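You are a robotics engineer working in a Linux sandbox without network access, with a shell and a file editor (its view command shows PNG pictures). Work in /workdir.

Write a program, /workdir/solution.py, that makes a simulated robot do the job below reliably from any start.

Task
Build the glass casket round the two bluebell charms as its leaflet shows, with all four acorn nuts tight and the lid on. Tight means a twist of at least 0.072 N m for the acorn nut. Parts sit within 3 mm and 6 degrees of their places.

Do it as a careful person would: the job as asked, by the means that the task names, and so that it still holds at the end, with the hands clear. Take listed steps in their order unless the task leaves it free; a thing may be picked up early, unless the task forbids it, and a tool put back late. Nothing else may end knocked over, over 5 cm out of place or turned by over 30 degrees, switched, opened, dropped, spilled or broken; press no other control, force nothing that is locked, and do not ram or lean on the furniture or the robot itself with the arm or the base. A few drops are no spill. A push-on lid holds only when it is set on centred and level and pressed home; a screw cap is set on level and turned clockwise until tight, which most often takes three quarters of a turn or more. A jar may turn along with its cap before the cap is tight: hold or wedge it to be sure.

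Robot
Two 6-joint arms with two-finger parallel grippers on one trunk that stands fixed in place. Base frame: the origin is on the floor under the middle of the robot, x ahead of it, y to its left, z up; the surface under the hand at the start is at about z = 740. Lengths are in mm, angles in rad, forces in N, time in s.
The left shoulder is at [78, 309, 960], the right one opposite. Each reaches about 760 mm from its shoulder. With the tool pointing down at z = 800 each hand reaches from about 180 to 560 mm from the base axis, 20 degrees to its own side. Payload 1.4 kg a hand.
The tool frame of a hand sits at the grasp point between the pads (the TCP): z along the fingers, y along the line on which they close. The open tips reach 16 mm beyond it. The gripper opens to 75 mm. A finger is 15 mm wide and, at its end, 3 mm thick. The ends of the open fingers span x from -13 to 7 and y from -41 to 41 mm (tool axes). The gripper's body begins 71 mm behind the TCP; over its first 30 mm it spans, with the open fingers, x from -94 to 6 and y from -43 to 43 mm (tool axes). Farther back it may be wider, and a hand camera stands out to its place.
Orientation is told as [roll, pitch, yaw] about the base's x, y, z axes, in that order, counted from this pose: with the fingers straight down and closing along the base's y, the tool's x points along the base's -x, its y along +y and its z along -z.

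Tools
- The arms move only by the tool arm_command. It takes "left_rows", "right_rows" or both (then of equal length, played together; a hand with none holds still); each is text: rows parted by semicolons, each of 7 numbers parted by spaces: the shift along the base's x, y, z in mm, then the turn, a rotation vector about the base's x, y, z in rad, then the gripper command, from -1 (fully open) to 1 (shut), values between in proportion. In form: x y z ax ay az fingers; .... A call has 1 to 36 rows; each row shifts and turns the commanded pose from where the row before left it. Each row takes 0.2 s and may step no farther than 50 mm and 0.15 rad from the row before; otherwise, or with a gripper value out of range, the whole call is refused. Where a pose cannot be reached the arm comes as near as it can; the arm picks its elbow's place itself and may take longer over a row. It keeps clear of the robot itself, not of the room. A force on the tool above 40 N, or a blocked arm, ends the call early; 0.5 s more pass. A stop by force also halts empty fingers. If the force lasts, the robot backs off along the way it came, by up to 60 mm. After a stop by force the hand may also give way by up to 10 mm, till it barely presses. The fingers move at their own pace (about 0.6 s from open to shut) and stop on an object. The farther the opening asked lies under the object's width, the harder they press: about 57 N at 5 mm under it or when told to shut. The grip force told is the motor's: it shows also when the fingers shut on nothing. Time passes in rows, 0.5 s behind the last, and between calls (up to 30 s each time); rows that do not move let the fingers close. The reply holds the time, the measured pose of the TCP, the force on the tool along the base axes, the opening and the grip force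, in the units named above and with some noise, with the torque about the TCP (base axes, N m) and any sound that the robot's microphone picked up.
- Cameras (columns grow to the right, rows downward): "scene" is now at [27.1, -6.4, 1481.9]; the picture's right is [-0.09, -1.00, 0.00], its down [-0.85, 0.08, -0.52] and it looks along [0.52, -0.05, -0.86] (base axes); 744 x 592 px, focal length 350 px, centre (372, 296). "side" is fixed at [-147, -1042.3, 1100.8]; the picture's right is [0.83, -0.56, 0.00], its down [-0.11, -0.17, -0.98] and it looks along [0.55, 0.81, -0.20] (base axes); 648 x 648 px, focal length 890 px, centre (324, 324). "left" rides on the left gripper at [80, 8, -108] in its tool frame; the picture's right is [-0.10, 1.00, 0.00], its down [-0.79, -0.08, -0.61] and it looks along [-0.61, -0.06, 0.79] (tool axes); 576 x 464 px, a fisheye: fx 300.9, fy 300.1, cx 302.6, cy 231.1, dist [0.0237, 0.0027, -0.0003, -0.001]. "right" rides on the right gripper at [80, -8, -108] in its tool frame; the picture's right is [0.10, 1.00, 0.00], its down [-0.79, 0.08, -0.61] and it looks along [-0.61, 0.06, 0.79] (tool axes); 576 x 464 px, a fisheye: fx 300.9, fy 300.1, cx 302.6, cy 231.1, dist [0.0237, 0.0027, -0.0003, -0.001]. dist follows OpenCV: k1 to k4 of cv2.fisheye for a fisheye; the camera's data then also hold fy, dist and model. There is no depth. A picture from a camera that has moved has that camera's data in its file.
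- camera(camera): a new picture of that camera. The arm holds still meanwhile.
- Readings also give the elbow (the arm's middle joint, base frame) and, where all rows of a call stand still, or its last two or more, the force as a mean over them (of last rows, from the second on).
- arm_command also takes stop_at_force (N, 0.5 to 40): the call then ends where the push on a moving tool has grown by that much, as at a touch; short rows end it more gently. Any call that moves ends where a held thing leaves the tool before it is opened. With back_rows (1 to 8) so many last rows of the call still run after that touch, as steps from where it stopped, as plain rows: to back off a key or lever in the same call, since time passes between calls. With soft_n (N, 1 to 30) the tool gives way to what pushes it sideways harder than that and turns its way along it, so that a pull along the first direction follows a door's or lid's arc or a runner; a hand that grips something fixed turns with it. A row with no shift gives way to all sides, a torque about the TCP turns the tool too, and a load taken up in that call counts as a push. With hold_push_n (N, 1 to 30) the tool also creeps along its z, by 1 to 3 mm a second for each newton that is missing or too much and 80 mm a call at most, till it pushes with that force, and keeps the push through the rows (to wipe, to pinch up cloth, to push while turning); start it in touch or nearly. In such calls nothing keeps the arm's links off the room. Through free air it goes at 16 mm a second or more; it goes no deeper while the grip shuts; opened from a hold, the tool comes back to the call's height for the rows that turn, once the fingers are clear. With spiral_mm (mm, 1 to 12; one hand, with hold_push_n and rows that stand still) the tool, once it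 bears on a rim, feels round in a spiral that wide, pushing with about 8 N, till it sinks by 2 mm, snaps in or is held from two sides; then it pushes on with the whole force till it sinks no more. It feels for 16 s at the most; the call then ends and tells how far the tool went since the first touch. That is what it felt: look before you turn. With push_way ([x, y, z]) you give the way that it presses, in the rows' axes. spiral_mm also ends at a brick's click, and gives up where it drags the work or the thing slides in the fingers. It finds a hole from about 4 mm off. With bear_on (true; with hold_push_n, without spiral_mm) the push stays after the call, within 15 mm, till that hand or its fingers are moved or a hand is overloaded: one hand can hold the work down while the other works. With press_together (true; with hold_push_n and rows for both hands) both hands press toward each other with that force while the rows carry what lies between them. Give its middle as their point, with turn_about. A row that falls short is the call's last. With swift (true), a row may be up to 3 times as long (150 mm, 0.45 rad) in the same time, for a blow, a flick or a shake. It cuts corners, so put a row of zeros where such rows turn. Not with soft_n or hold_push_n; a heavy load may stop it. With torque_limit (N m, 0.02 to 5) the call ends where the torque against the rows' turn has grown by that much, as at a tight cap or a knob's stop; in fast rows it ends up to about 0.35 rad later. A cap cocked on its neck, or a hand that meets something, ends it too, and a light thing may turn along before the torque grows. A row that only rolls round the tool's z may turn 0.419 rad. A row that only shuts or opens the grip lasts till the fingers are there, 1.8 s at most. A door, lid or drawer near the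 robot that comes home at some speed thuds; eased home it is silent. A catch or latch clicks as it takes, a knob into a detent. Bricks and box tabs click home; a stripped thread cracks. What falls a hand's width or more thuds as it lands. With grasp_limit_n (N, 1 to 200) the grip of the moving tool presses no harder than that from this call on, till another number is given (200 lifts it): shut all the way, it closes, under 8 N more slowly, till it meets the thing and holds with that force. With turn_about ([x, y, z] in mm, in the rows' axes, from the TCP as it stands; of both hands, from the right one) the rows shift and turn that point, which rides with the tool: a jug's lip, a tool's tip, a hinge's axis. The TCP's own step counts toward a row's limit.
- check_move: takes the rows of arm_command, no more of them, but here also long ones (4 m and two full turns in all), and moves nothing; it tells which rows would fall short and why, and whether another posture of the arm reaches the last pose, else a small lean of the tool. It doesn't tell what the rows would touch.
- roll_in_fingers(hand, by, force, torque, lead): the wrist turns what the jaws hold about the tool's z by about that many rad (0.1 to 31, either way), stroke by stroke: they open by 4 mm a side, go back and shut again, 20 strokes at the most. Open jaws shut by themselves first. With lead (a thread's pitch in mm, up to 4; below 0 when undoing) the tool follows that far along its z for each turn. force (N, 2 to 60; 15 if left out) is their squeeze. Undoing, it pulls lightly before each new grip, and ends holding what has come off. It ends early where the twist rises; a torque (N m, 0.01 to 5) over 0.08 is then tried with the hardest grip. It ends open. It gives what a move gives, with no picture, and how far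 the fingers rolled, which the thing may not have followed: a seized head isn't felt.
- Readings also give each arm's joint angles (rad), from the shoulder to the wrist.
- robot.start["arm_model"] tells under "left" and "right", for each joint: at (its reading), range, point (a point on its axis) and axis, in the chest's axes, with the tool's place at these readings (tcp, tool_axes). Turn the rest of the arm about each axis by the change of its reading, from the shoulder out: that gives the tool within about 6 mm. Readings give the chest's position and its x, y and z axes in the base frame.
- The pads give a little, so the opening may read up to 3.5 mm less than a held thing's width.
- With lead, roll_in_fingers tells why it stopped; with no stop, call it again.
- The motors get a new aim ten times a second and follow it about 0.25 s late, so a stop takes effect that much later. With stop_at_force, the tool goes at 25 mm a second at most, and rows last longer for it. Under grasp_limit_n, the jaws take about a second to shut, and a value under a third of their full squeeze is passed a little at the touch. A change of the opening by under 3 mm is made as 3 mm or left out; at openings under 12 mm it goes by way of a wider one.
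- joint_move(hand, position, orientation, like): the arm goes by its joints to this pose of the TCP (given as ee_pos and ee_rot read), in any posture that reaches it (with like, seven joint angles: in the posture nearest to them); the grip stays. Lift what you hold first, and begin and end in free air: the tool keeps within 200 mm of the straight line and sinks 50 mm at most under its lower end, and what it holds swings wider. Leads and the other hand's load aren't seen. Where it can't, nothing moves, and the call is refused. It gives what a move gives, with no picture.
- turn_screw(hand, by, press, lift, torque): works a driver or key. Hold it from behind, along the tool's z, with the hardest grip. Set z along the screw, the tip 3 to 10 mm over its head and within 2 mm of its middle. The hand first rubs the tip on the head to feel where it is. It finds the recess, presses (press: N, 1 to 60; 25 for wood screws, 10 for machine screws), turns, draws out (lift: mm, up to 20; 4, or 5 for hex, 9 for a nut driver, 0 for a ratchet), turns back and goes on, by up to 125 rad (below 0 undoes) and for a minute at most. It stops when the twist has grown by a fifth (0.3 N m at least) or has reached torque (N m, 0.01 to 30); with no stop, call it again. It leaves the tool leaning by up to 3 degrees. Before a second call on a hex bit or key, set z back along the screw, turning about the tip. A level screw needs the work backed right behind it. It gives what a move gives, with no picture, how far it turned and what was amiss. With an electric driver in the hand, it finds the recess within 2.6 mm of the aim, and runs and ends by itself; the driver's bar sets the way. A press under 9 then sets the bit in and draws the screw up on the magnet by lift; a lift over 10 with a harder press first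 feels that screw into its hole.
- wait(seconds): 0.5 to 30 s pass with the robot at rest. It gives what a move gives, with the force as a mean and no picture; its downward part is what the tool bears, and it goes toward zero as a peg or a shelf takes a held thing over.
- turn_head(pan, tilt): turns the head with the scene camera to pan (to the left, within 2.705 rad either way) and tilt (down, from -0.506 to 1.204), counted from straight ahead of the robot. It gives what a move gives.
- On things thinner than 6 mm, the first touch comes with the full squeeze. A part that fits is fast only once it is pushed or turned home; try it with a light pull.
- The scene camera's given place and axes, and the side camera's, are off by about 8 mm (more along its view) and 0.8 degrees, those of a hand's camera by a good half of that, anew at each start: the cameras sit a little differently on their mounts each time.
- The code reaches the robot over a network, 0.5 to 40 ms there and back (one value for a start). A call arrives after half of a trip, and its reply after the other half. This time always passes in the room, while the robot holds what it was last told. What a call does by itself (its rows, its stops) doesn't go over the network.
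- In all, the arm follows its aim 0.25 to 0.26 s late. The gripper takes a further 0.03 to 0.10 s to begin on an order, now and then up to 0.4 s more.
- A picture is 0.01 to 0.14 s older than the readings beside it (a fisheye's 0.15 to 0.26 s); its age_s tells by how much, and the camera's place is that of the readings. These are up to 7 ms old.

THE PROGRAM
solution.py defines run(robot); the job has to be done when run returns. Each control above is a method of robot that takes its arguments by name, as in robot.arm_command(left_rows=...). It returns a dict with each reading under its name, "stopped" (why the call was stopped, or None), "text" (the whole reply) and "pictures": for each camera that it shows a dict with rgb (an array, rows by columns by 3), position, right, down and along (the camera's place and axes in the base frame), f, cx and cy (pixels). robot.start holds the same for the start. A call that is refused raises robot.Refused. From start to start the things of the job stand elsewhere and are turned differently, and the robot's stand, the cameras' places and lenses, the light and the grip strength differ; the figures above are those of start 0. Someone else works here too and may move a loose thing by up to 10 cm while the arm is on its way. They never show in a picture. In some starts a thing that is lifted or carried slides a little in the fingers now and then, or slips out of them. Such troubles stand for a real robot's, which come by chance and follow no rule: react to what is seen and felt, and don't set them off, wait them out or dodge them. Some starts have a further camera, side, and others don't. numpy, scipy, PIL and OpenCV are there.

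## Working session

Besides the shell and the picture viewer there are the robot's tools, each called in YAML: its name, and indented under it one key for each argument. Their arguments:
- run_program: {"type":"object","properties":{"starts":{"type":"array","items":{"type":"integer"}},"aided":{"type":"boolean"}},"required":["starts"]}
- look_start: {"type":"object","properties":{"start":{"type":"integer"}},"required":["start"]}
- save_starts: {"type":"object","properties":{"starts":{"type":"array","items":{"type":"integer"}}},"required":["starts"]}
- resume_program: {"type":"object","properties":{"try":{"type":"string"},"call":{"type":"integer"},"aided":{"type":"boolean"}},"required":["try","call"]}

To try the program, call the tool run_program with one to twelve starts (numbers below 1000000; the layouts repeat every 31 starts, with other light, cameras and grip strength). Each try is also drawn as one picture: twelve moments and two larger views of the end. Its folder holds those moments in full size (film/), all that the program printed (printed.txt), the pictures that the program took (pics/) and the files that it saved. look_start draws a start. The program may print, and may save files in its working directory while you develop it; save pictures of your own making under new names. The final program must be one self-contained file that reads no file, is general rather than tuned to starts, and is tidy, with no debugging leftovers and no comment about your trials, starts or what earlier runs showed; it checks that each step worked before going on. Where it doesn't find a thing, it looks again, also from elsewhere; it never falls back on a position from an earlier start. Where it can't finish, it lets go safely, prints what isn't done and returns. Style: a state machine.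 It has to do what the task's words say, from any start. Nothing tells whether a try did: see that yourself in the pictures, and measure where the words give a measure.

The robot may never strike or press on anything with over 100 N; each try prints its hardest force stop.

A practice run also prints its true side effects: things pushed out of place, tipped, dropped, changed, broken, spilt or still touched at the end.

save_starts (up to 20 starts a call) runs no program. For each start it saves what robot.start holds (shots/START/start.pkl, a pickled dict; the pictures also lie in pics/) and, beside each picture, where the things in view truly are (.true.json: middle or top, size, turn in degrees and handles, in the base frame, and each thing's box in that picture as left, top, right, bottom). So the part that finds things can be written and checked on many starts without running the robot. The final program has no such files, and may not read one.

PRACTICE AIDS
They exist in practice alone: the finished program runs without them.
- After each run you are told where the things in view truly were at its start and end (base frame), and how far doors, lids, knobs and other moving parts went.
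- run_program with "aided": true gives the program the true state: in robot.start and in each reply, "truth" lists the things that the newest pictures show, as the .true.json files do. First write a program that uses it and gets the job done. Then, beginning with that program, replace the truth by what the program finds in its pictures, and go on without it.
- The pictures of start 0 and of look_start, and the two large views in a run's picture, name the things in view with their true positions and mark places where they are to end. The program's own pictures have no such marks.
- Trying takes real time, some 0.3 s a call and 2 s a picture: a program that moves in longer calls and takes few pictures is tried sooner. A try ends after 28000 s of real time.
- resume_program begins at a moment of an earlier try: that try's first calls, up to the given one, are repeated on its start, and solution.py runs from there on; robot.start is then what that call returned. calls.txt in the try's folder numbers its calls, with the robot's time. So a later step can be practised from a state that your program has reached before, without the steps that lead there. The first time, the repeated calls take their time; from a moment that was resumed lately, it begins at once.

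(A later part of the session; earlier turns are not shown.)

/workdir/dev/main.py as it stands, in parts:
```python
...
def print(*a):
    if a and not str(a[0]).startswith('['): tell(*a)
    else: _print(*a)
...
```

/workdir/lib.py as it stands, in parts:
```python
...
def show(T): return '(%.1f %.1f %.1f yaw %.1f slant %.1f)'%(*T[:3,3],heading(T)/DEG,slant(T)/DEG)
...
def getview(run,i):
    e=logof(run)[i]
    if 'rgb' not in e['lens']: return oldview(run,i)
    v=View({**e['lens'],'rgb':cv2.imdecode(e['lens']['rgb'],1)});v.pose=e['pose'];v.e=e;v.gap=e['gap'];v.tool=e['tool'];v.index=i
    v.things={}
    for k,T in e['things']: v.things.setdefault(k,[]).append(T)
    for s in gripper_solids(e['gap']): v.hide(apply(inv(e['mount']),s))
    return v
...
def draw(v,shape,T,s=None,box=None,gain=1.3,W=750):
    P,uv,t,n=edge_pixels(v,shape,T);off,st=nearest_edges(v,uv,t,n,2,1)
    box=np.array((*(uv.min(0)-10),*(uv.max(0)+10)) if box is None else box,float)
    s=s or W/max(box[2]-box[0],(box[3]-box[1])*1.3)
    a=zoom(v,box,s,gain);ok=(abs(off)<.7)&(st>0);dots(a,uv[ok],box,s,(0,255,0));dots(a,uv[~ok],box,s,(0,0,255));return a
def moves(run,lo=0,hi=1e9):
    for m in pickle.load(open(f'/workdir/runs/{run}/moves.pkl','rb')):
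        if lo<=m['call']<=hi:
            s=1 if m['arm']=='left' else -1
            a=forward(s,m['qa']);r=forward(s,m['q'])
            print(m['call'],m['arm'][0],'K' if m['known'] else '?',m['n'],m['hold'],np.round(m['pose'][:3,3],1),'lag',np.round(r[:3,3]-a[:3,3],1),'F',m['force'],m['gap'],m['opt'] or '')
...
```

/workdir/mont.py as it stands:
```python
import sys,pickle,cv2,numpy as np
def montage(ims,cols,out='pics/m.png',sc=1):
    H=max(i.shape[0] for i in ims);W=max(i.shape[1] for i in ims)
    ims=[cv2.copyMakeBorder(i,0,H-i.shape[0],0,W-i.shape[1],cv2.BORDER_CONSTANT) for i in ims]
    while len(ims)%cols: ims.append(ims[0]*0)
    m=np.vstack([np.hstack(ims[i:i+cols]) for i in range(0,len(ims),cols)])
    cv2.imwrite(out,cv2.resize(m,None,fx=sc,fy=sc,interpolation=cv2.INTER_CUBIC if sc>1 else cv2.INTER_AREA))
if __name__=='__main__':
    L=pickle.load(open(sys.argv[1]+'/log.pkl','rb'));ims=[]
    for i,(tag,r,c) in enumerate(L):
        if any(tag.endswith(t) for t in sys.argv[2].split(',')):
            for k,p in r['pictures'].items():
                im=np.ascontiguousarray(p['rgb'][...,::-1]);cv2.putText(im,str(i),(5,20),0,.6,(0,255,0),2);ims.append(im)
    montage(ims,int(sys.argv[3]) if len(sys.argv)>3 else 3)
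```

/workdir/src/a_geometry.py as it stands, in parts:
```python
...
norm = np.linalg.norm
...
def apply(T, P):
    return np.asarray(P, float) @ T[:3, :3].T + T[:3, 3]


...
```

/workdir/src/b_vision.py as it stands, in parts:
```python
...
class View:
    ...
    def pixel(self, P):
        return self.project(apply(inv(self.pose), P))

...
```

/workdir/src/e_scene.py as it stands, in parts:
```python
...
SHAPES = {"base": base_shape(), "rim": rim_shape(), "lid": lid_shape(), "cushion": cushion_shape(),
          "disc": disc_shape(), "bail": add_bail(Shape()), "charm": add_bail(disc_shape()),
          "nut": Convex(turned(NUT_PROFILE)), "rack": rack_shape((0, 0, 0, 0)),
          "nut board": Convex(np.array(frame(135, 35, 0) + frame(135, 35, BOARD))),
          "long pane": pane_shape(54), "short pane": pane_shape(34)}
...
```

```bash
cd /workdir; grep -v CHECKPOINT runs/031_start3/detail.txt | awk -F'[][]' '$2>=70 && $2<=312' | grep -v "sight.*True" | cut -c1-170 | head -90
```

```text
[71]    study r charm 0.14 (367.3 -324.5 740.0 yaw -65.4 slant 0.0) [ 363. -330.]
[71]    study r nut 1.24 (368.5 -332.9 746.5 yaw 150.9 slant 90.0) [ 363. -330.]
[73]    study r charm 0.08 (367.3 -319.1 740.0 yaw -66.3 slant 0.0) [ 362. -329.]
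[73]    study r nut 1.21 (368.6 -332.6 746.4 yaw 147.5 slant 90.0) [ 362. -329.]
[73] STATE place_base 197 186.3
[73] site (370.0 10.0 740.0 yaw 90.0 slant 0.0) 10.02
[73] take cushion left tilt 25 cost 7.8 (455.2 83.7 739.8 yaw -98.2 slant 0.0) -> (364.0 -156.0 740.0 yaw -60.0 slant 0.0)
[83]    hold cushion 0.49 100 (-0.17 -0.19 -0.38 | -0.09 -0.39 -0.04)
[86]    down 3.96
[88] STATE place_base 233 217.5
[88] take lid right tilt 0 cost 6.32 (397.0 -55.0 739.8 yaw 166.8 slant 0.0) -> (376.0 -408.0 740.0 yaw 120.0 slant 0.0)
[100]    hold lid 0.55 95 (-0.64 0.10 -0.19 | 0.38 0.30 0.35)
[106]    down -0.75
[108] STATE place_base 274 256.3
[108] take base left tilt 10 cost 2.49 (565.0 74.9 740.5 yaw 94.6 slant 0.0) -> (370.0 10.0 740.0 yaw 90.0 slant 0.0)
[120]    hold base 0.57 269 (0.36 0.19 -0.64 | 0.13 0.01 -0.45)
[126]    down 2.29
[130] STATE place_base 318 289.9
[130] STATE fit_cushion 318 289.9
[130] take cushion right tilt 5 cost 0.25 (364.8 -158.6 740.0 yaw -59.9 slant 0.0) -> (370.7 7.6 753.2 yaw 89.2 slant 0.0)
[141]    hold cushion 0.44 99 (0.69 -0.19 -0.43 | -0.02 0.29 0.16)
[141]    miss [ -2.92   0.67 -18.43] [0.28 0.12 0.75]
[152]    hold cushion 0.38 99 (0.43 -0.18 -0.71 | -0.42 0.51 -0.21)
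[152]    miss [0.58 0.53 0.12] [ 0.6  -0.52 -0.21]
[156]    hold cushion 0.4 99 (-0.45 0.24 0.71 | 0.33 -0.58 0.20)
[156]    miss [ 0.26 -0.31 -0.01] [-0.55  0.37  0.31]
[160]    lay 2.77 (0.65 0.57 2.77 | 0.87 -0.65 -0.32)
[164]    left cushion 0.51 [ 2.21 -0.79  1.22] [-0.61 -2.4  -0.38]
[164] fit_cushion: the cushion is not in its place
[164] STATE recover 383 342.2
[164] STATE fit_cushion 383 342.2
[164] take cushion left tilt 5 cost 0.25 (371.5 11.1 753.5 yaw 89.3 slant 2.5) -> (370.7 8.9 752.3 yaw 89.7 slant 0.0)
[167]    confirm cushion 0.4 (-0.18 -1.05 0.25 | -0.50 0.27 0.01)
[174]    hold cushion 0.42 101 (-0.01 -0.23 -1.08 | 0.51 -0.57 -0.09)
[174]    miss [  0.58   1.61 -18.42] [ 0.11 -0.25  0.19]
[178]    hold cushion 0.4 101 (0.08 -0.03 -0.13 | -0.05 0.04 -0.10)
[178]    miss [ 0.    0.63 -0.53] [ 0.28  0.03 -0.2 ]
[188]    hold cushion 0.39 100 (0.20 0.02 -0.42 | 0.21 0.31 0.13)
[188]    miss [-0.7   0.03 -1.24] [-0.35 -0.15  0.08]
[193]    hold cushion 0.4 101 (-0.26 -0.05 0.49 | -0.10 -0.36 -0.10)
[193]    miss [-0.    0.31  1.32] [ 0.39  0.1  -0.17]
[198]    lay 0.12 (1.00 -0.88 0.12 | -0.58 -0.43 0.23)
[202]    left cushion 0.56 [-0.56 -0.81  0.7 ] [-0.33 -0.37  0.36]
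[202] STATE fit_charms 449 390.6
[202] take charm right tilt 40 cost 16.31 (678.5 -365.8 740.1 yaw 177.5 slant 0.0) -> (370.2 -18.7 763.0 yaw 179.2 slant 0.0)
[205]    confirm charm 0.4 (-1.73 -0.43 -0.12 | -0.01 0.03 0.34)
[217]    hold charm 0.3 64 (-0.04 -0.39 0.04 | 0.01 0.26 -0.39)
[217]    miss [ -1.36   1.02 -16.74] [ 0.36 -0.53 -0.48]
[221]    hold charm 0.28 65 (0.17 -0.20 0.01 | 0.02 -0.65 -0.50)
[221]    miss [-0.82  0.19 -0.6 ] [-0.14  0.72 -0.05]
[225]    hold charm 0.3 66 (-0.17 -0.17 0.01 | -0.12 0.34 -0.66)
[225]    miss [ 0.39 -0.04  0.43] [ 0.53 -0.23 -0.8 ]
[235]    hold charm 0.32 65 (0.01 -0.08 0.01 | -0.15 -0.21 0.02)
[235]    miss [-0.21 -0.46  0.05] [-0.21  0.14 -0.1 ]
[239]    lay 1.79 (0.75 0.60 1.79 | 0.70 -0.68 -0.02)
[243]    left charm 0.34 [ 0.25 -0.12  0.32] [1.45 0.   1.45]
[243] STATE fit_charms 516 447.1
[243] take charm right tilt 45 cost 24.66 (729.5 -233.5 739.9 yaw 173.4 slant 0.0) -> (364.0 -144.0 740.0 yaw 120.0 slant 0.0)
[245]    confirm charm 0.42 (-1.71 -1.80 -0.03 | -0.01 -0.03 1.17)
[256]    down 0.41
[260]    study r charm 0.64 (365.4 -144.6 739.9 yaw 126.3 slant 0.0) [ 365. -146.]
[262]    study r charm 0.56 (365.2 -145.0 739.9 yaw 126.5 slant 0.0) [ 365. -145.]
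[262] take charm right tilt 0 cost 6.53 (365.2 -145.0 739.9 yaw 126.5 slant 0.0) -> (370.5 34.3 762.2 yaw 179.4 slant 0.0)
[264]    confirm charm 0.55 (0.52 0.53 -0.03 | 0.01 0.01 0.07)
[271]    hold charm 0.38 60 (0.57 -0.12 0.06 | 0.08 0.66 0.17)
[271]    miss [ -1.19  -0.23 -18.96] [-0.44 -0.41  0.62]
[277]    hold charm 0.35 63 (1.73 -0.72 0.03 | -0.07 0.99 -0.09)
[277]    miss [1.79 0.51 0.91] [-0.19 -0.87 -0.3 ]
[283]    hold charm 0.23 62 (0.88 0.12 -0.12 | -0.08 -2.98 -0.60)
[283]    miss [ 1.18 -0.44 -0.51] [ 0.7   2.9  -0.69]
[290]    hold charm 0.24 62 (-0.02 -0.00 -0.11 | -0.06 -3.05 -0.48)
[290]    miss [-0.29 -0.87  0.47] [ 0.62  2.81 -0.47]
[302]    lay 3.29 (1.53 0.69 3.29 | 0.21 -0.33 0.05)
[306]    left charm 0.54 [-0.05 -6.37 -1.21] [-0.52  0.25 -1.31]
[306] fit_charms: the charm is not in its place
[306] STATE recover 623 537.1
[306] STATE fit_charms 623 537.1
[306] take charm right tilt 0 cost 16.62 (377.2 34.8 760.8 yaw 178.5 slant 0.6) -> (370.9 34.9 762.0 yaw 179.9 slant 0.0)
[308]    confirm charm 0.18 (-1.00 -0.17 0.00 | -0.02 -0.04 -0.57)
[308] fit_charms: the charm is not where it was
[308] STATE recover 633 545.8
```

```bash
cd /workdir; python3 - <<'E'
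from lib import *
r='031_start3';ims=[]
for i in (264,271,277,283,290,306):
    v=getview(r,i);T=v.things['charm']
    c=min(T,key=lambda T:norm(T[:3,3]-v.tool[:3,3]))
    a=draw(v,SHAPES['charm'],c,box=(170,130,430,390),W=760);cv2.putText(a,str(i),(5,22),0,.7,(0,0,255),2);ims.append(a)
    print(i,show(c),v.gap,[(t['centre'],t['yaw'],t.get('tilt')) for t in v.e['truth'] if 'charm' in t['name'] or 'base' in t['name']],show(v.things['base'][0]))
montage(ims,3)
moves(r,264,306)
E
```

```text
264 (365.2 -145.0 739.9 yaw 126.5 slant 0.0) 47.2 [([373.0, 0.0, 773.0], 88.0, 0), ([358.0, -145.0, 746.0], 35.0, 0), ([365.0, -24.0, 768.0], 92.0, 5)] (369.5 8.2 740.6 yaw 89.4 slant 0.0)
271 (373.2 35.3 785.2 yaw 179.2 slant 0.4) 32.7 [([373.0, 0.0, 773.0], 88.0, 0), ([367.0, 27.0, 790.0], 87.0, 0), ([365.0, -24.0, 768.0], 92.0, 5)] (369.5 8.2 740.6 yaw 89.4 slant 0.0)
277 (371.2 35.2 765.4 yaw 179.9 slant 0.2) 32.7 [([373.0, 0.0, 773.0], 88.0, 0), ([366.0, 26.0, 771.0], 88.0, 1), ([365.0, -24.0, 768.0], 92.0, 5)] (370.5 9.0 740.1 yaw 89.7 slant 0.0)
283 (370.8 35.3 767.0 yaw 179.7 slant 0.0) 32.7 [([373.0, 0.0, 773.0], 88.0, 0), ([367.0, 27.0, 772.0], 88.0, 3), ([365.0, -24.0, 768.0], 92.0, 5)] (370.3 9.3 740.2 yaw 89.7 slant 0.0)
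290 (371.5 36.1 765.9 yaw 179.7 slant 0.2) 32.7 [([373.0, 0.0, 773.0], 88.0, 0), ([369.0, 27.0, 771.0], 87.0, 0), ([365.0, -24.0, 768.0], 92.0, 5)] (370.3 9.1 740.4 yaw 89.7 slant 0.0)
306 (372.9 36.0 765.2 yaw 179.7 slant 0.4) 39.8 [([373.0, 0.0, 773.0], 88.0, 0), ([370.0, 27.0, 768.0], 87.0, 5), ([365.0, -24.0, 768.0], 92.0, 5)] (370.4 9.0 740.3 yaw 89.7 slant 0.0)
265 r K 2 1 [ 368.2 -144.7  767.3] lag [1.5 1.4 3. ] F [ 0.9 -0.5  0. ] 47.2 
266 r K 1 1 [ 365.5 -145.8  760. ] lag [0.8 0.6 3. ] F [ 0.1 -0.5  1. ] 47.2 
267 r K 1 0 [ 365.5 -145.9  760.1] lag [0.8 0.4 0.1] F [-1.5 -0.3  0.3] 47.2 
268 r K 0 2 [ 365.  -146.1  760.2] lag [0.3 0.2 0.2] F [-0.8 -1.2 -0.4] 32.7 {'grasp_limit_n': 25}
269 r K 7 1 [ 363.9 -146.2  791.5] lag [-1.   0.4 -3.6] F [-0.6 -0.8 -0.3] 32.7 
270 r K 27 2 [374.3  34.9 805.5] lag [2.3 1.2 4.5] F [ 0.4 -0.3 -0.5] 32.7 
272 r K 6 1 [372.9  34.3 787.2] lag [2.3 0.6 4.1] F [-0.4  0.7  0.5] 32.7 
273 r K 1 1 [372.9  34.3 787.1] lag [ 2.3 -0.   4.1] F [ 0.4  0.3 -0.1] 32.7 
274 r K 1 1 [372.2  34.6 785.7] lag [ 1.5 -0.4  2.7] F [0.8 0.4 0.3] 32.7 
275 r K 1 1 [372.6  34.9 786. ] lag [ 1.4 -0.5  2.1] F [-1.  -0.8 -0.5] 32.7 
276 r K 0 1 [372.7  35.  785.8] lag [ 1.5 -0.4  1.9] F [-1.  -1.3 -0.3] 32.7 
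278 r K 1 1 [374.7  35.8 784.6] lag [ 1.9 -0.1 -0.2] F [1.5 0.2 0.8] 32.7 
279 r K 1 1 [374.   35.6 784.5] lag [ 1.8 -0.  -2.4] F [ 0.7  0.6 -0.2] 32.7 
280 r K 1 1 [373.7  35.6 785.4] lag [ 1.5 -0.  -3.7] F [ 1.3  0.4 -0.2] 32.7 
281 r K 1 1 [374.1  35.7 787.3] lag [ 1.6 -0.1 -3.2] F [ 1.9  1.  -1.7] 32.7 
282 r K 0 1 [373.8  35.4 787.4] lag [ 1.3 -0.4 -3.1] F [ 0.7  0.9 -1.2] 32.7 
284 r K 1 1 [375.8  38.2 794.4] lag [1.9 2.3 3.7] F [1.7 3.3 0.2] 32.7 
285 r K 1 1 [375.1  32.  784.7] lag [ 0.9 -0.4  1.9] F [-5.9 -4.5 -0.2] 32.7 
286 r K 1 1 [376.3  33.7 785. ] lag [ 0.7 -1.   0.3] F [-0.9 -1.4 -0.6] 32.7 
287 r K 1 1 [376.   35.1 785.8] lag [ 0.8 -0.7 -0.5] F [-1.7 -1.5  0.4] 32.7 
288 r K 1 1 [376.4  35.1 785.9] lag [ 1.3 -0.4 -1.2] F [-0.9 -1.2 -0.5] 32.7 
289 r K 0 1 [376.5  35.4 786. ] lag [ 1.3  0.  -1.1] F [-0.5  0.   0.3] 32.7 
291 r K 1 1 [377.8  35.6 789.2] lag [2.3 1.  2. ] F [-2.1 -0.7 -0.1] 32.7 
292 r K 1 1 [376.7  34.7 785.5] lag [1.9 1.4 1.4] F [-2.  -1.7  0.2] 32.7 
293 r K 1 1 [377.2  35.1 785.4] lag [1.9 2.3 1.3] F [-0.1  0.8 -1.2] 32.7 
294 r K 1 1 [377.2  35.  785.4] lag [2.1 2.9 0.5] F [ 2.2  1.1 -0.3] 32.7 
295 r K 1 1 [377.8  34.5 785.3] lag [ 2.6  3.2 -0.4] F [0.1 1.7 1.2] 32.7 
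296 r K 1 1 [376.3  33.5 785.2] lag [ 1.7  2.4 -1.3] F [1.4 2.6 0.1] 32.7 
297 r K 1 1 [376.1  32.9 786.3] lag [ 0.6  1.1 -1.1] F [-0.3 -0.5 -0.2] 32.7 
298 r K 1 1 [377.4  33.6 786.8] lag [ 0.9  0.4 -0.6] F [-1.3 -1.5  0. ] 32.7 
299 r K 0 1 [377.4  33.6 786.8] lag [ 0.9  0.4 -0.6] F [-1.4  0.8 -0.2] 32.7 
300 r K 1 1 [377.7  34.3 786.6] lag [1.3 0.6 1.7] F [-1.7 -0.7 -0.1] 32.7 
301 r K 1 1 [378.   34.6 785.1] lag [2.  1.1 2.7] F [-1.3 -1.4  0.1] 32.7 
302 r K 1 1 [378.7  35.  784.9] lag [3.7 1.4 5. ] F [4.2 3.9 1.1] 32.7 
303 r K 0 2 [378.5  34.7 785.6] lag [3.5 1.2 5.7] F [-0.8 -0.8  0.2] 39.8 
304 r K 8 1 [375.6  32.4 835.3] lag [ 0.5 -1.  -5.3] F [-0.7 -0.7 -0.7] 39.8 
305 r K 0 1 [375.9  32.5 835.5] lag [ 0.8 -0.9 -5.1] F [ 0.4  0.6 -0.9] 39.8 
```

View /workdir/pics/m.png

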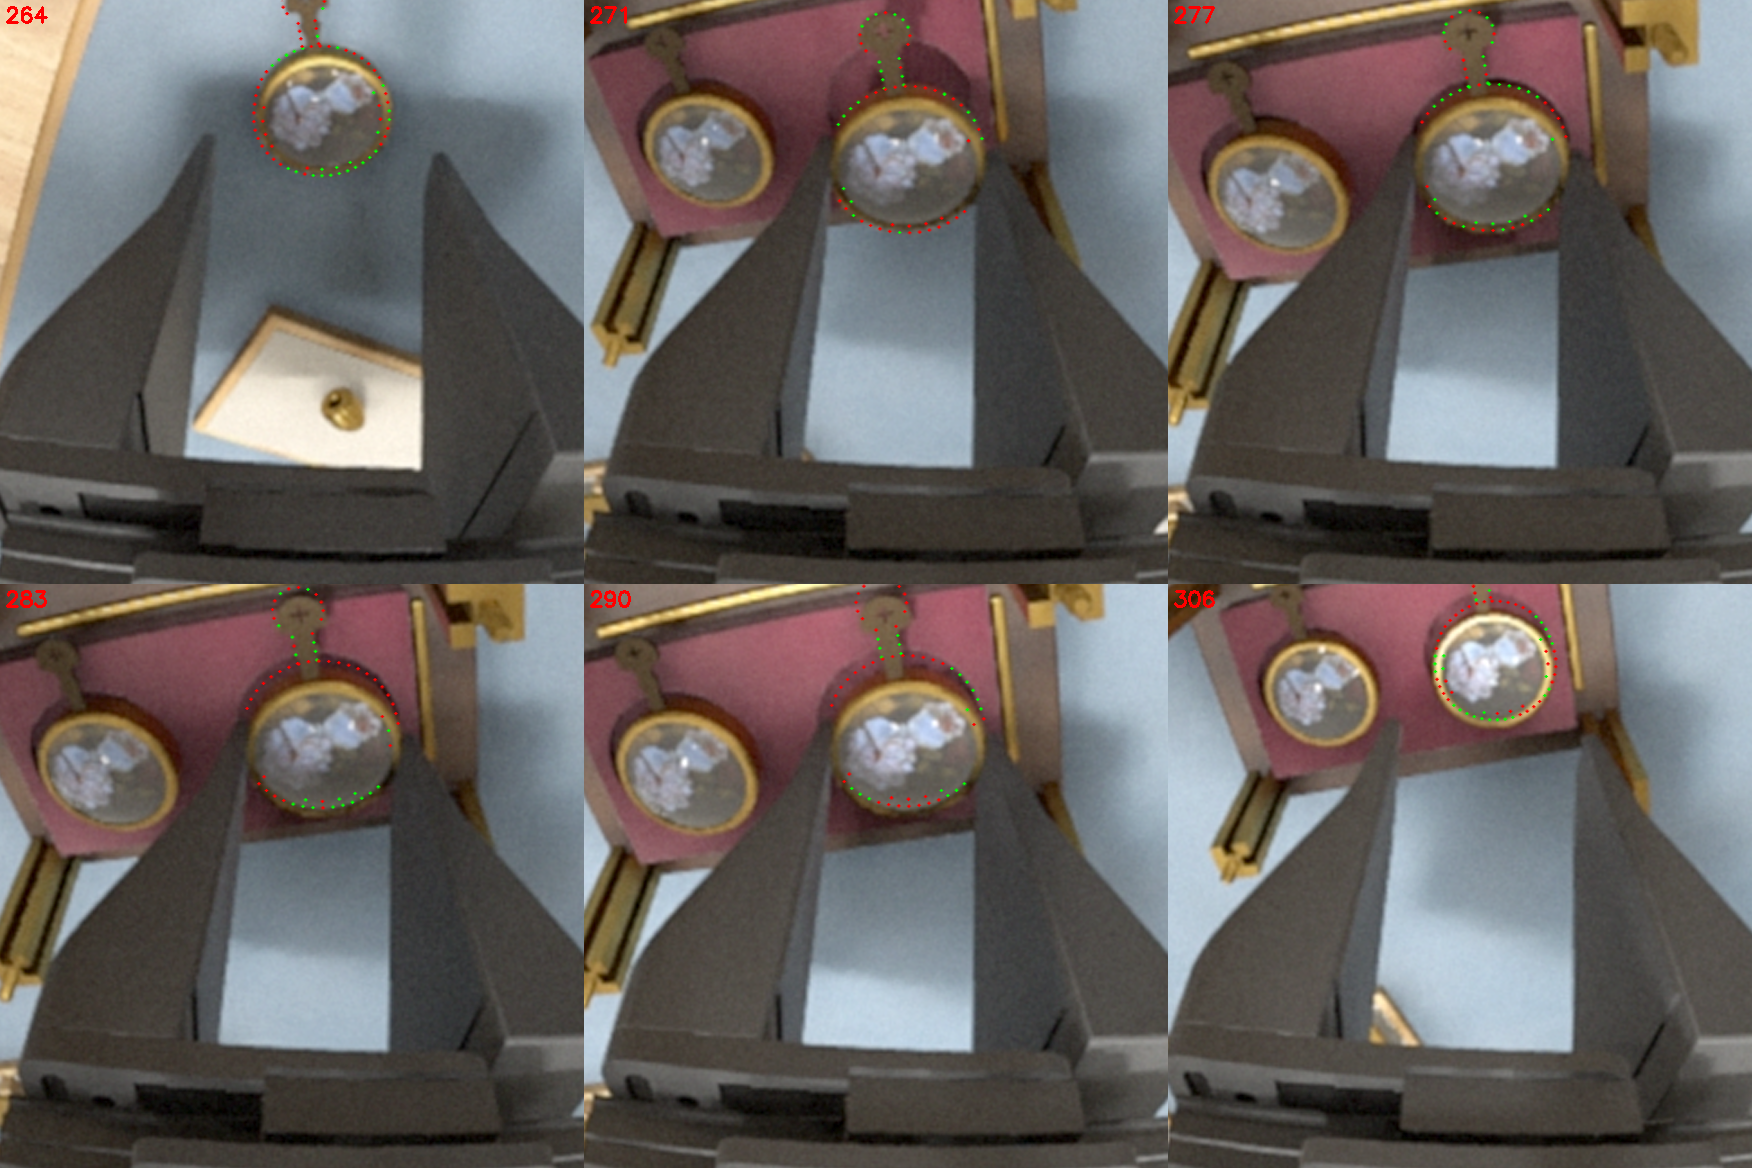

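```bash
cd /workdir; grep -v CHECKPOINT runs/031_start0/detail.txt | awk -F'[][]' '$2>=150 && $2<=560' | grep -v "sight.*True\|STATE\|hold" | cut -c1-150
```

```text
[155]    miss [ -1.83  -0.13 -16.64] [-0.4  -0.44  1.21]
[163]    miss [-0.67  0.86  0.64] [ 0.73  0.47 -0.8 ]
[169]    miss [ 0.04 -0.78 -0.14] [ 2.1   1.78 -2.14]
[179]    miss [-0.37  0.44  1.83] [ 2.88  2.14 -1.98]
[193]    lay 0.73 (0.24 1.42 0.73 | 0.53 -0.44 0.02)
[197]    left charm 0.53 [ 1.69  0.26 -0.71] [ 0.25  0.17 -4.19]
[197] take charm right tilt 10 cost 12.27 (556.0 -325.3 747.6 yaw 3.2 slant 0.1) -> (370.6 -15.8 762.8 yaw 179.9 slant 0.0)
[199]    confirm charm 0.45 (-0.38 1.29 -0.14 | -0.00 0.04 -0.02)
[206]    miss [ -1.23  -1.75 -18.41] [-0.01  0.32  1.34]
[212]    miss [-0.28  0.04  0.67] [-0.53 -0.43 -0.52]
[216]    lay 0.0 (1.01 0.18 0.00 | 0.61 0.25 0.26)
[220]    left charm 0.56 [-0.19  0.18 -0.19] [-0.05  0.87  0.04]
[220] take long pane left tilt 0 cost 0.0 (522.6 244.0 747.4 yaw -106.3 slant 0.0) -> (407.0 10.8 752.8 yaw -89.9 slant 0.0)
[223]    confirm long pane 0.58 (-0.41 -0.21 -0.00 | 0.13 0.44 -0.03)
[233]    miss [  0.75  -2.15 -14.89] [ 0.22 -0.12 -0.37]
[244]    miss [-0.62  0.64 -0.77] [-0.11  0.23 -0.07]
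[253]    miss [-0.96  0.74 -1.28] [0.28 0.31 0.07]
[258]    miss [-0.23 -0.22  0.19] [-0.16  0.07 -0.25]
[261]    entry -1.46 (-0.63 0.77 -1.46 | 0.44 0.16 0.21)
[267]    end 0.23 (0.30 -0.40 0.23 | 0.06 -0.13 0.24)
[271]    left long pane 0.28 [-0.17  0.49  0.64] [-0.49 -0.25 -0.11]
[271] take short pane left tilt 0 cost 0.03 (476.6 256.6 747.1 yaw -106.5 slant 0.0) -> (370.7 67.6 752.6 yaw -0.0 slant 0.0)
[273]    confirm short pane 0.42 (-0.30 -0.72 -0.00 | -0.06 -0.20 -0.03)
[281]    miss [ -1.19  -3.35 -15.89] [0.03 0.19 0.32]
[292]    miss [ 0.06  0.34 -0.85] [ 0.03  0.05 -0.05]
[297]    entry -2.18 (0.23 0.14 -2.18 | -0.19 -0.34 0.11)
[303]    end -0.17 (0.15 -0.24 -0.17 | -0.02 -0.03 0.11)
[307]    left short pane 0.41 [ 0.48 -0.85 -3.15] [ 0.74 -0.43  0.18]
[307] fit_panes: the short pane is not in its place
[307] take short pane left tilt 0 cost 0.03 (368.9 66.6 748.8 yaw 0.4 slant 0.9) -> (369.8 67.1 751.9 yaw 0.2 slant 0.0)
[309]    confirm short pane 0.34 (0.05 0.16 -0.00 | 0.22 0.00 0.39)
[316]    miss [-0.9   1.25 -7.46] [-0.3  -0.05  0.35]
[321]    miss [ 0.3   0.13 -0.96] [0.02 0.08 0.15]
[326]    entry -2.23 (0.32 0.34 -2.23 | -0.40 -0.50 -0.07)
[333]    end -3.74 (0.29 -0.31 -3.74 | -0.29 0.04 -0.03)
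[337]    left short pane 0.37 [ 0.22 -0.41 -1.82] [0.32 0.11 0.25]
[337] take short pane left tilt 0 cost 4.73 (568.8 229.2 747.6 yaw -106.5 slant 0.0) -> (369.7 -45.9 752.1 yaw 0.1 slant 0.0)
[339]    confirm short pane 0.4 (0.11 -0.35 0.00 | -0.08 -0.28 0.28)
[347]    miss [ -0.12  -2.99 -14.81] [-0.07 -0.09  0.11]
[358]    miss [-1.75  2.15 -4.1 ] [ 0.25  0.3  -0.15]
[364]    miss [ 0.26 -0.22  1.12] [ 0.01  0.08 -0.03]
[369]    entry -2.77 (-0.16 -0.06 -2.77 | -0.23 -0.26 0.03)
[376]    end -1.11 (-0.01 -0.17 -1.11 | -0.22 -0.25 -0.02)
[380]    left short pane 0.37 [-0.08 -0.1  -2.7 ] [ 0.15  0.42 -0.03]
[380] fit_panes: the short pane is not in its place
[380] take short pane right tilt 0 cost 0.03 (369.5 -46.9 749.7 yaw 0.1 slant 0.5) -> (369.6 -46.9 752.4 yaw 0.1 slant 0.0)
[383]    confirm short pane 0.35 (-0.50 0.31 0.00 | -0.59 -0.00 -0.02)
[390]    miss [  0.09  -1.01 -10.66] [ 0.35 -0.24 -0.23]
[401]    miss [0.6  0.42 0.69] [ 0.01 -0.11 -0.06]
[406]    miss [0.6  0.13 1.39] [-0.03 -0.   -0.01]
[413]    miss [ 0.09 -0.27  0.71] [ 0.07 -0.12 -0.09]
[416]    entry -1.01 (0.55 0.91 -1.01 | 0.24 -0.16 0.16)
[422]    end -3.78 (-0.23 -0.11 -3.78 | -0.03 0.01 0.08)
[426]    left short pane 0.38 [-0.01 -0.77 -2.52] [ 0.79 -0.01 -0.16]
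[426] fit_panes: the short pane is not in its place
[426] take short pane right tilt 0 cost 0.03 (370.8 -47.3 749.4 yaw 0.3 slant 0.8) -> (371.6 -47.3 752.0 yaw 0.5 slant 0.0)
[428]    confirm short pane 0.35 (-0.75 -0.08 -0.01 | -0.01 -0.00 -0.21)
[438]    miss [ -0.68  -2.35 -11.07] [ 0.15 -0.16 -0.57]
[445]    miss [-0.02  0.47  0.45] [ 0.02 -0.2   0.09]
[448]    entry -2.62 (0.03 -0.53 -2.62 | -0.03 0.14 -0.17)
[452]    end -1.05 (-0.28 -0.12 -1.05 | -0.12 0.42 -0.23)
[456]    left short pane 0.5 [-0.75 -0.42  0.31] [ 0.27  1.16 -0.17]
[456] take rack left tilt 0 cost 5.97 (545.9 235.4 739.1 yaw -106.3 slant 0.0) -> (475.9 250.4 739.1 yaw -106.3 slant 0.0)
[469]    slid (0.83 -0.31 0.85 | 0.16 -0.26 0.19) [ 3.7 -1.1  0.7]
[473] take long pane left tilt 0 cost 0.0 (544.4 230.2 747.9 yaw -106.1 slant 0.0) -> (334.3 9.0 751.9 yaw -89.1 slant 0.0)
[475]    confirm long pane 0.23 (-0.32 -1.17 0.00 | 0.01 0.04 -0.52)
[483]    miss [ -2.36   1.76 -15.71] [0.51 0.21 0.36]
[492]    miss [-0.   -0.29  0.6 ] [-0.06 -0.   -0.08]
[497]    entry -3.62 (0.05 -0.07 -3.62 | -0.32 -0.29 0.16)
[502]    end 1.83 (-0.07 -0.76 1.83 | -0.19 -0.16 -0.02)
[506]    left long pane 0.54 [ 0.28 -0.05  0.7 ] [0.26 0.1  0.16]
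[506] take rack left tilt 0 cost 0.0 (475.2 249.6 739.0 yaw -106.2 slant 0.0) -> (546.6 235.3 739.7 yaw -106.5 slant 0.0)
[517]    slid (-0.09 0.32 -0.36 | 0.05 -0.18 0.13) [-1.5  1.  -1.5]
[521] take rim right tilt 0 cost 1.17 (585.0 -173.9 757.0 yaw 88.1 slant 0.0) -> (371.0 10.8 798.6 yaw -89.4 slant 0.0)
[534]    miss [  0.93   2.08 -12.8 ] [-0.55 -0.21  0.08]
[545]    miss [1.   1.03 0.94] [ 0.14 -0.02 -0.1 ]
[549]    miss [-0.15 -1.16 -1.41] [-0.18  0.13 -0.03]
[553]    miss [ 0.04  0.02 -0.07] [ 0.01  0.04 -0.06]
[557]    entry -3.5 (-0.42 -0.55 -3.50 | -0.10 0.19 0.03)
```

```bash
cd /workdir; grep -v CHECKPOINT runs/031_start0/detail.txt | awk -F'[][]' '$2>560' | grep -v "sight.*True\|STATE\|study.*charm" | cut -c1-150
```

```text
[561]    end -0.18 (0.36 0.26 -0.18 | 0.15 -0.16 -0.02)
[565]    left rim 0.67 [-0.12  0.39  0.46] [-0.49  0.92 -0.25]
[565] take nut right tilt -35 cost 15.94 (447.2 -319.4 754.4 yaw 82.1 slant 90.0) -> (340.0 -216.0 740.5 yaw 0.0 slant 5.0)
[567]    confirm nut 0.6 [ 1.22  2.23 -0.14]
[578]    down -0.59
[582]    study r nut 0.78 (343.1 -215.4 740.0 yaw 0.0 slant 0.0) [ 342. -216.]
[584]    study r nut 0.79 (344.0 -216.0 740.0 yaw 0.0 slant 0.0) [ 342. -214.]
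[584] fit_nuts: the nut is not where it was
[587]    review lid 0.94 0.94 (-4.00 -6.00 0.00 | 0.00 0.00 -0.74)
[587]    review base 0.82 0.82 (-5.50 -5.00 0.00 | 0.00 0.00 -2.12)
[587]    review rack 0.52 0.52 (4.00 2.50 0.00 | 0.00 0.00 -0.38)
[587] overview 0 [('nut', array([ 334., -220.])), ('nut', array([ 356., -328.])), ('nut', array([ 359., -280.])), ('nut', array([ 560., -287.]))]
[589]    study r nut 0.86 (344.3 -213.7 740.0 yaw -0.0 slant 0.0) [ 342. -216.]
[591]    study r nut 0.83 (344.1 -215.6 740.0 yaw 0.0 slant 0.0) [ 344. -214.]
[591] take nut right tilt 0 cost 3.7 (344.1 -215.6 740.0 yaw 0.0 slant 0.0) -> (409.5 -43.9 802.4 yaw 156.2 slant 0.0)
[593]    confirm nut 0.6 [-0.56  0.5  -0.25]
[601]    hold nut 0.19 19 (-0.22 0.00 0.00 | -0.00 -0.05 -0.00)
[601]    miss [ -2.67  -2.86 -19.83] [-0.2   0.28 -0.07]
[605]    hold nut 0.14 19 (-0.21 0.07 0.00 | 0.00 -0.10 -0.00)
[605]    miss [ 0.88 -0.24 -0.2 ] [ 0.13 -0.06 -0.39]
[615]    hold nut 0.16 19 (-0.23 0.09 -0.00 | 0.00 -0.05 -0.00)
[615]    miss [ 1.11 -0.26 -0.02] [ 0.08 -0.07  0.23]
[622]    hold nut 0.17 19 (-0.27 0.01 0.00 | 0.00 -0.19 0.00)
[622]    miss [ 1.42 -0.36 -0.17] [-0.15 -0.09  0.37]
[632]    on stud 3.66 (0.56 0.27 8.06 | 0.11 -0.19 0.02)
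[634]    hold nut 0.19 18 (-1.24 0.07 -0.01 | 0.00 0.03 -0.00)
[634]    started [-0.4  -1.07  6.44] 
[639]    nut height 0.47 6.5 0.17 [0.07 0.05 4.83] base (1.37 -2.00 0.70 | 0.00 0.00 0.10) turned 232.5
[643]    stroke 0.05 11.7 [1.6 1.1 1.3]
[648]    nut height 0.48 6.5 0.21 [0.09 0.02 4.28] base (-0.25 0.32 -0.01 | 0.00 0.00 0.19) turned 465.0
[652]    stroke 0.02 11.7 [-0.4  0.   2.8]
[657]    nut height 0.46 6.5 0.19 [0.12 0.2  5.2 ] base (0.49 -0.72 -0.02 | 0.00 0.00 0.00) turned 697.5
[661]    stroke -0.01 11.7 [0.2 0.2 2. ]
[666]    nut height 0.5 6.5 0.2 [ 0.01 -0.1   3.79] base (0.10 0.41 -0.09 | 0.00 0.00 0.12) turned 930.0
[671]    stroke 0.04 12.0 [ 4.5  2.9 -0.1]
[676]    nut height 0.51 6.5 0.13 [-0.05  0.07  8.2 ] base (-0.69 0.23 -0.11 | 0.00 0.00 -0.05) turned 1162.5
[681]    stroke 0.02 11.7 [0.5 0.9 2. ]
[686]    nut height 0.52 6.5 0.08 [0.02 0.12 6.72] base (0.69 -0.31 0.06 | 0.00 0.00 -0.25) turned 1395.0
[692]    stroke 0.03 11.7 [1.3 0.6 1.4]
[697]    nut height 0.55 6.5 0.15 [0.02 0.11 8.14] base (0.77 -0.33 -0.00 | 0.00 0.00 -0.06) turned 1627.5
[703]    stroke 0.03 11.7 [3.2 2.7 1.1]
[708]    nut height 0.55 6.5 0.18 [0.02 0.1  8.5 ] base (-0.58 0.32 -0.02 | 0.00 0.00 0.13) turned 1860.0
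[713]    stroke -0.03 11.7 [0.9 1.  1.5]
[718]    nut height 0.52 5.5 0.16 [-0.02  0.04  7.01] base (0.43 -0.18 0.14 | 0.00 0.00 -0.08) turned 2092.5
[723]    stroke 0.08 12.3 [ 0.5 -0.4  2.5]
[725] take nut right tilt 45 cost 16.02 (619.2 -321.5 754.4 yaw -179.9 slant 90.0) -> (340.0 -216.0 741.1 yaw 80.0 slant 10.0)
[727]    confirm nut 0.68 [-1.46  4.2  -2.01]
[742]    down 0.05
[746]    study r nut 0.85 (342.7 -212.4 740.0 yaw -0.0 slant 0.0) [ 342. -214.]
[748]    study r nut 0.83 (341.8 -212.7 740.0 yaw -0.0 slant 0.0) [ 343. -212.]
[748] take nut right tilt 0 cost 4.84 (341.8 -212.7 740.0 yaw -0.0 slant 0.0) -> (340.3 -48.9 802.1 yaw 161.9 slant 0.0)
[750]    confirm nut 0.56 [0.49 0.05 0.26]
[758]    hold nut 0.3 18 (-0.87 0.00 -0.01 | 0.00 0.29 0.00)
[758]    miss [ -0.34   0.93 -15.42] [-0.23  0.41  0.78]
[767]    hold nut 0.42 19 (1.23 0.14 -0.00 | 0.00 0.14 0.00)
[767]    miss [-0.65  0.17 -0.4 ] [ 0.1  -0.12  0.26]
[774]    hold nut 0.46 19 (0.06 0.03 -0.00 | 0.00 0.11 0.00)
[774]    miss [-0.36  0.26 -0.6 ] [ 0.02  0.27 -0.02]
[777]    on stud 1.03 (0.40 0.49 5.43 | -0.12 -0.24 -0.45)
[779]    hold nut 0.4 18 (0.09 -0.11 0.01 | -0.00 -0.29 0.00)
[779]    started [-0.43  1.03  3.99] 
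[784]    nut height 0.59 6.5 0.14 [ 0.02 -0.11  4.67] base (1.27 -0.58 0.83 | 0.00 0.00 0.29) turned 232.5
[789]    stroke 0.06 12.0 [-1.2 -1.7  2.4]
[794]    nut height 0.59 6.5 0.14 [-0.01  0.13  7.87] base (1.06 -0.57 -0.42 | 0.00 0.00 -0.15) turned 465.0
[799]    stroke 0.03 12.0 [0.1 0.3 2.3]
[804]    nut height 0.6 5.0 0.14 [ 0.02 -0.09  4.08] base (-0.14 -0.93 0.22 | 0.00 0.00 0.19) turned 697.5
[809]    stroke 0.0 11.7 [-0.1  0.8  1.8]
[814]    nut height 0.58 6.0 0.17 [0.03 0.23 6.26] base (-0.23 -0.04 -0.19 | 0.00 0.00 0.31) turned 930.0
[819]    stroke -0.01 11.7 [0.1 0.2 2.6]
[824]    nut height 0.59 4.5 0.18 [0.01 0.02 3.99] base (-0.99 -0.08 0.04 | 0.00 0.00 0.25) turned 1162.5
[830]    stroke 0.01 11.7 [0.8 0.5 3.2]
[835]    nut height 0.6 5.0 0.14 [-0.03  0.02  6.39] base (-0.10 -0.10 0.04 | 0.00 0.00 0.08) turned 1395.0
[839]    stroke 0.0 12.0 [0.2 0.3 3. ]
[844]    nut height 0.58 4.0 0.15 [-0.04 -0.16  2.87] base (-0.26 0.02 -0.05 | 0.00 0.00 0.32) turned 1627.5
[851]    stroke 0.01 11.7 [0.5 0.2 1.8]
[856]    nut height 0.6 4.0 0.12 [ 0.02 -0.03  2.7 ] base (-0.28 -0.04 -0.20 | 0.00 0.00 -0.02) turned 1860.0
[861]    stroke -0.01 11.7 [0.6 0.3 1. ]
[866]    nut height 0.61 3.0 0.18 [-0.03 -0.06  2.75] base (0.38 -0.26 0.29 | 0.00 0.00 0.23) turned 2092.5
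[872]    stroke 0.03 12.0 [ 1.1 -0.5  1.6]
[874] take nut right tilt 40 cost 15.17 (634.0 -272.2 740.0 yaw 0.0 slant 0.0) -> (352.0 144.0 740.0 yaw -60.0 slant 0.0)
[876]    confirm nut 0.48 [ 1.38 -0.64  0.1 ]
[883] fit_nuts: the fingers missed the nut
[883] END recover setbacks 5 tight 0 seated 10
```

```bash
cd /workdir; python3 - <<'E'
from lib import *
r='031_start0';ims=[]
for i in (582,584,593,601,622,634,639,718,774,779,866,876):
    v=getview(r,i);T=v.things['nut']
    c=min(T,key=lambda T:norm(T[:3,3]-apply(v.tool,(0,0,30))))
    u=v.pixel(apply(c,(0,0,8)))
    a=draw(v,SHAPES['nut'],c,box=(*(u-45),*(u+45)),W=560);cv2.putText(a,str(i),(5,22),0,.7,(0,0,255),2);ims.append(a)
    print(i,show(c),v.gap,[(t['centre'],t['yaw'],t.get('tilt')) for t in v.e['truth'] if 'nut' in t['name'] or 'base' in t['name']])
montage(ims,4)
E
```

```text
582 (342.2 -214.5 740.1 yaw 0.1 slant 4.2) 74.7 [([369.0, 18.0, 773.0], -88.0, 0), ([617.0, -303.0, 754.0], 87.0, 90), ([685.0, -240.0, 747.0], -150.0, 90), ([642.0, -256.0, 747.0], -6.0, 90), ([345.0, -207.0, 749.0], 70.0, 0)]
584 (342.2 -214.5 740.1 yaw 0.1 slant 4.2) 74.7 [([369.0, 18.0, 773.0], -88.0, 0), ([617.0, -303.0, 754.0], 87.0, 90), ([685.0, -240.0, 747.0], -150.0, 90), ([642.0, -256.0, 747.0], -6.0, 90), ([345.0, -207.0, 749.0], 70.0, 0)]
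593 (344.1 -215.6 740.0 yaw 0.0 slant 0.0) 25.8 [([369.0, 18.0, 773.0], -88.0, 0), ([617.0, -303.0, 754.0], 87.0, 90), ([685.0, -240.0, 747.0], -150.0, 90), ([642.0, -256.0, 747.0], -6.0, 90), ([345.0, -207.0, 749.0], 70.0, 0)]
601 (411.7 -43.4 829.7 yaw 156.0 slant 0.2) 11.4 [([369.0, 18.0, 773.0], -88.0, 0), ([617.0, -303.0, 754.0], 87.0, 90), ([685.0, -240.0, 747.0], -150.0, 90), ([642.0, -256.0, 747.0], -6.0, 90), ([412.0, -35.0, 835.0], -135.0, 0)]
622 (410.2 -46.0 810.0 yaw 155.9 slant 0.2) 11.4 [([370.0, 18.0, 773.0], -88.0, 0), ([617.0, -303.0, 754.0], 87.0, 90), ([685.0, -240.0, 747.0], -150.0, 90), ([642.0, -256.0, 747.0], -6.0, 90), ([409.0, -38.0, 815.0], -135.0, 0)]
634 (411.4 -44.9 807.9 yaw -75.5 slant 0.2) 11.4 [([371.0, 18.0, 773.0], -87.0, 0), ([617.0, -303.0, 754.0], 87.0, 90), ([685.0, -240.0, 747.0], -150.0, 90), ([642.0, -256.0, 747.0], -6.0, 90), ([411.0, -37.0, 815.0], -6.0, 0)]
639 (411.4 -44.9 807.9 yaw -75.5 slant 0.2) 26.4 [([371.0, 18.0, 773.0], -87.0, 0), ([617.0, -303.0, 754.0], 87.0, 90), ([685.0, -240.0, 747.0], -150.0, 90), ([642.0, -256.0, 747.0], -6.0, 90), ([411.0, -37.0, 815.0], -6.0, 0)]
718 (413.9 -45.9 802.0 yaw -87.8 slant 0.0) 25.5 [([372.0, 17.0, 773.0], -87.0, 0), ([617.0, -303.0, 754.0], 87.0, 90), ([685.0, -240.0, 747.0], -150.0, 90), ([642.0, -256.0, 747.0], -6.0, 90), ([412.0, -38.0, 811.0], -7.0, 0)]
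774 (340.4 -48.5 811.2 yaw 162.0 slant 0.2) 11.7 [([372.0, 17.0, 773.0], -87.0, 0), ([339.0, -42.0, 818.0], 102.0, 0), ([685.0, -240.0, 747.0], -150.0, 90), ([642.0, -256.0, 747.0], -6.0, 90), ([412.0, -38.0, 811.0], -128.0, 0)]
779 (338.9 -46.3 805.8 yaw -70.5 slant 0.8) 11.4 [([372.0, 18.0, 773.0], -87.0, 0), ([339.0, -41.0, 815.0], -135.0, 0), ([685.0, -240.0, 747.0], -150.0, 90), ([642.0, -256.0, 747.0], -6.0, 90), ([413.0, -37.0, 811.0], -128.0, 0)]
866 (340.7 -50.6 802.2 yaw -86.4 slant 0.0) 25.5 [([371.0, 16.0, 773.0], -85.0, 0), ([339.0, -44.0, 811.0], -137.0, 0), ([685.0, -240.0, 747.0], -150.0, 90), ([642.0, -256.0, 747.0], -6.0, 90), ([413.0, -38.0, 811.0], -127.0, 0)]
876 (634.0 -272.2 740.0 yaw 0.0 slant 0.0) 25.8 [([371.0, 16.0, 773.0], -85.0, 0), ([339.0, -44.0, 811.0], 87.0, 0), ([685.0, -240.0, 747.0], -150.0, 90), ([642.0, -256.0, 747.0], -6.0, 90), ([413.0, -38.0, 811.0], -127.0, 0)]
```

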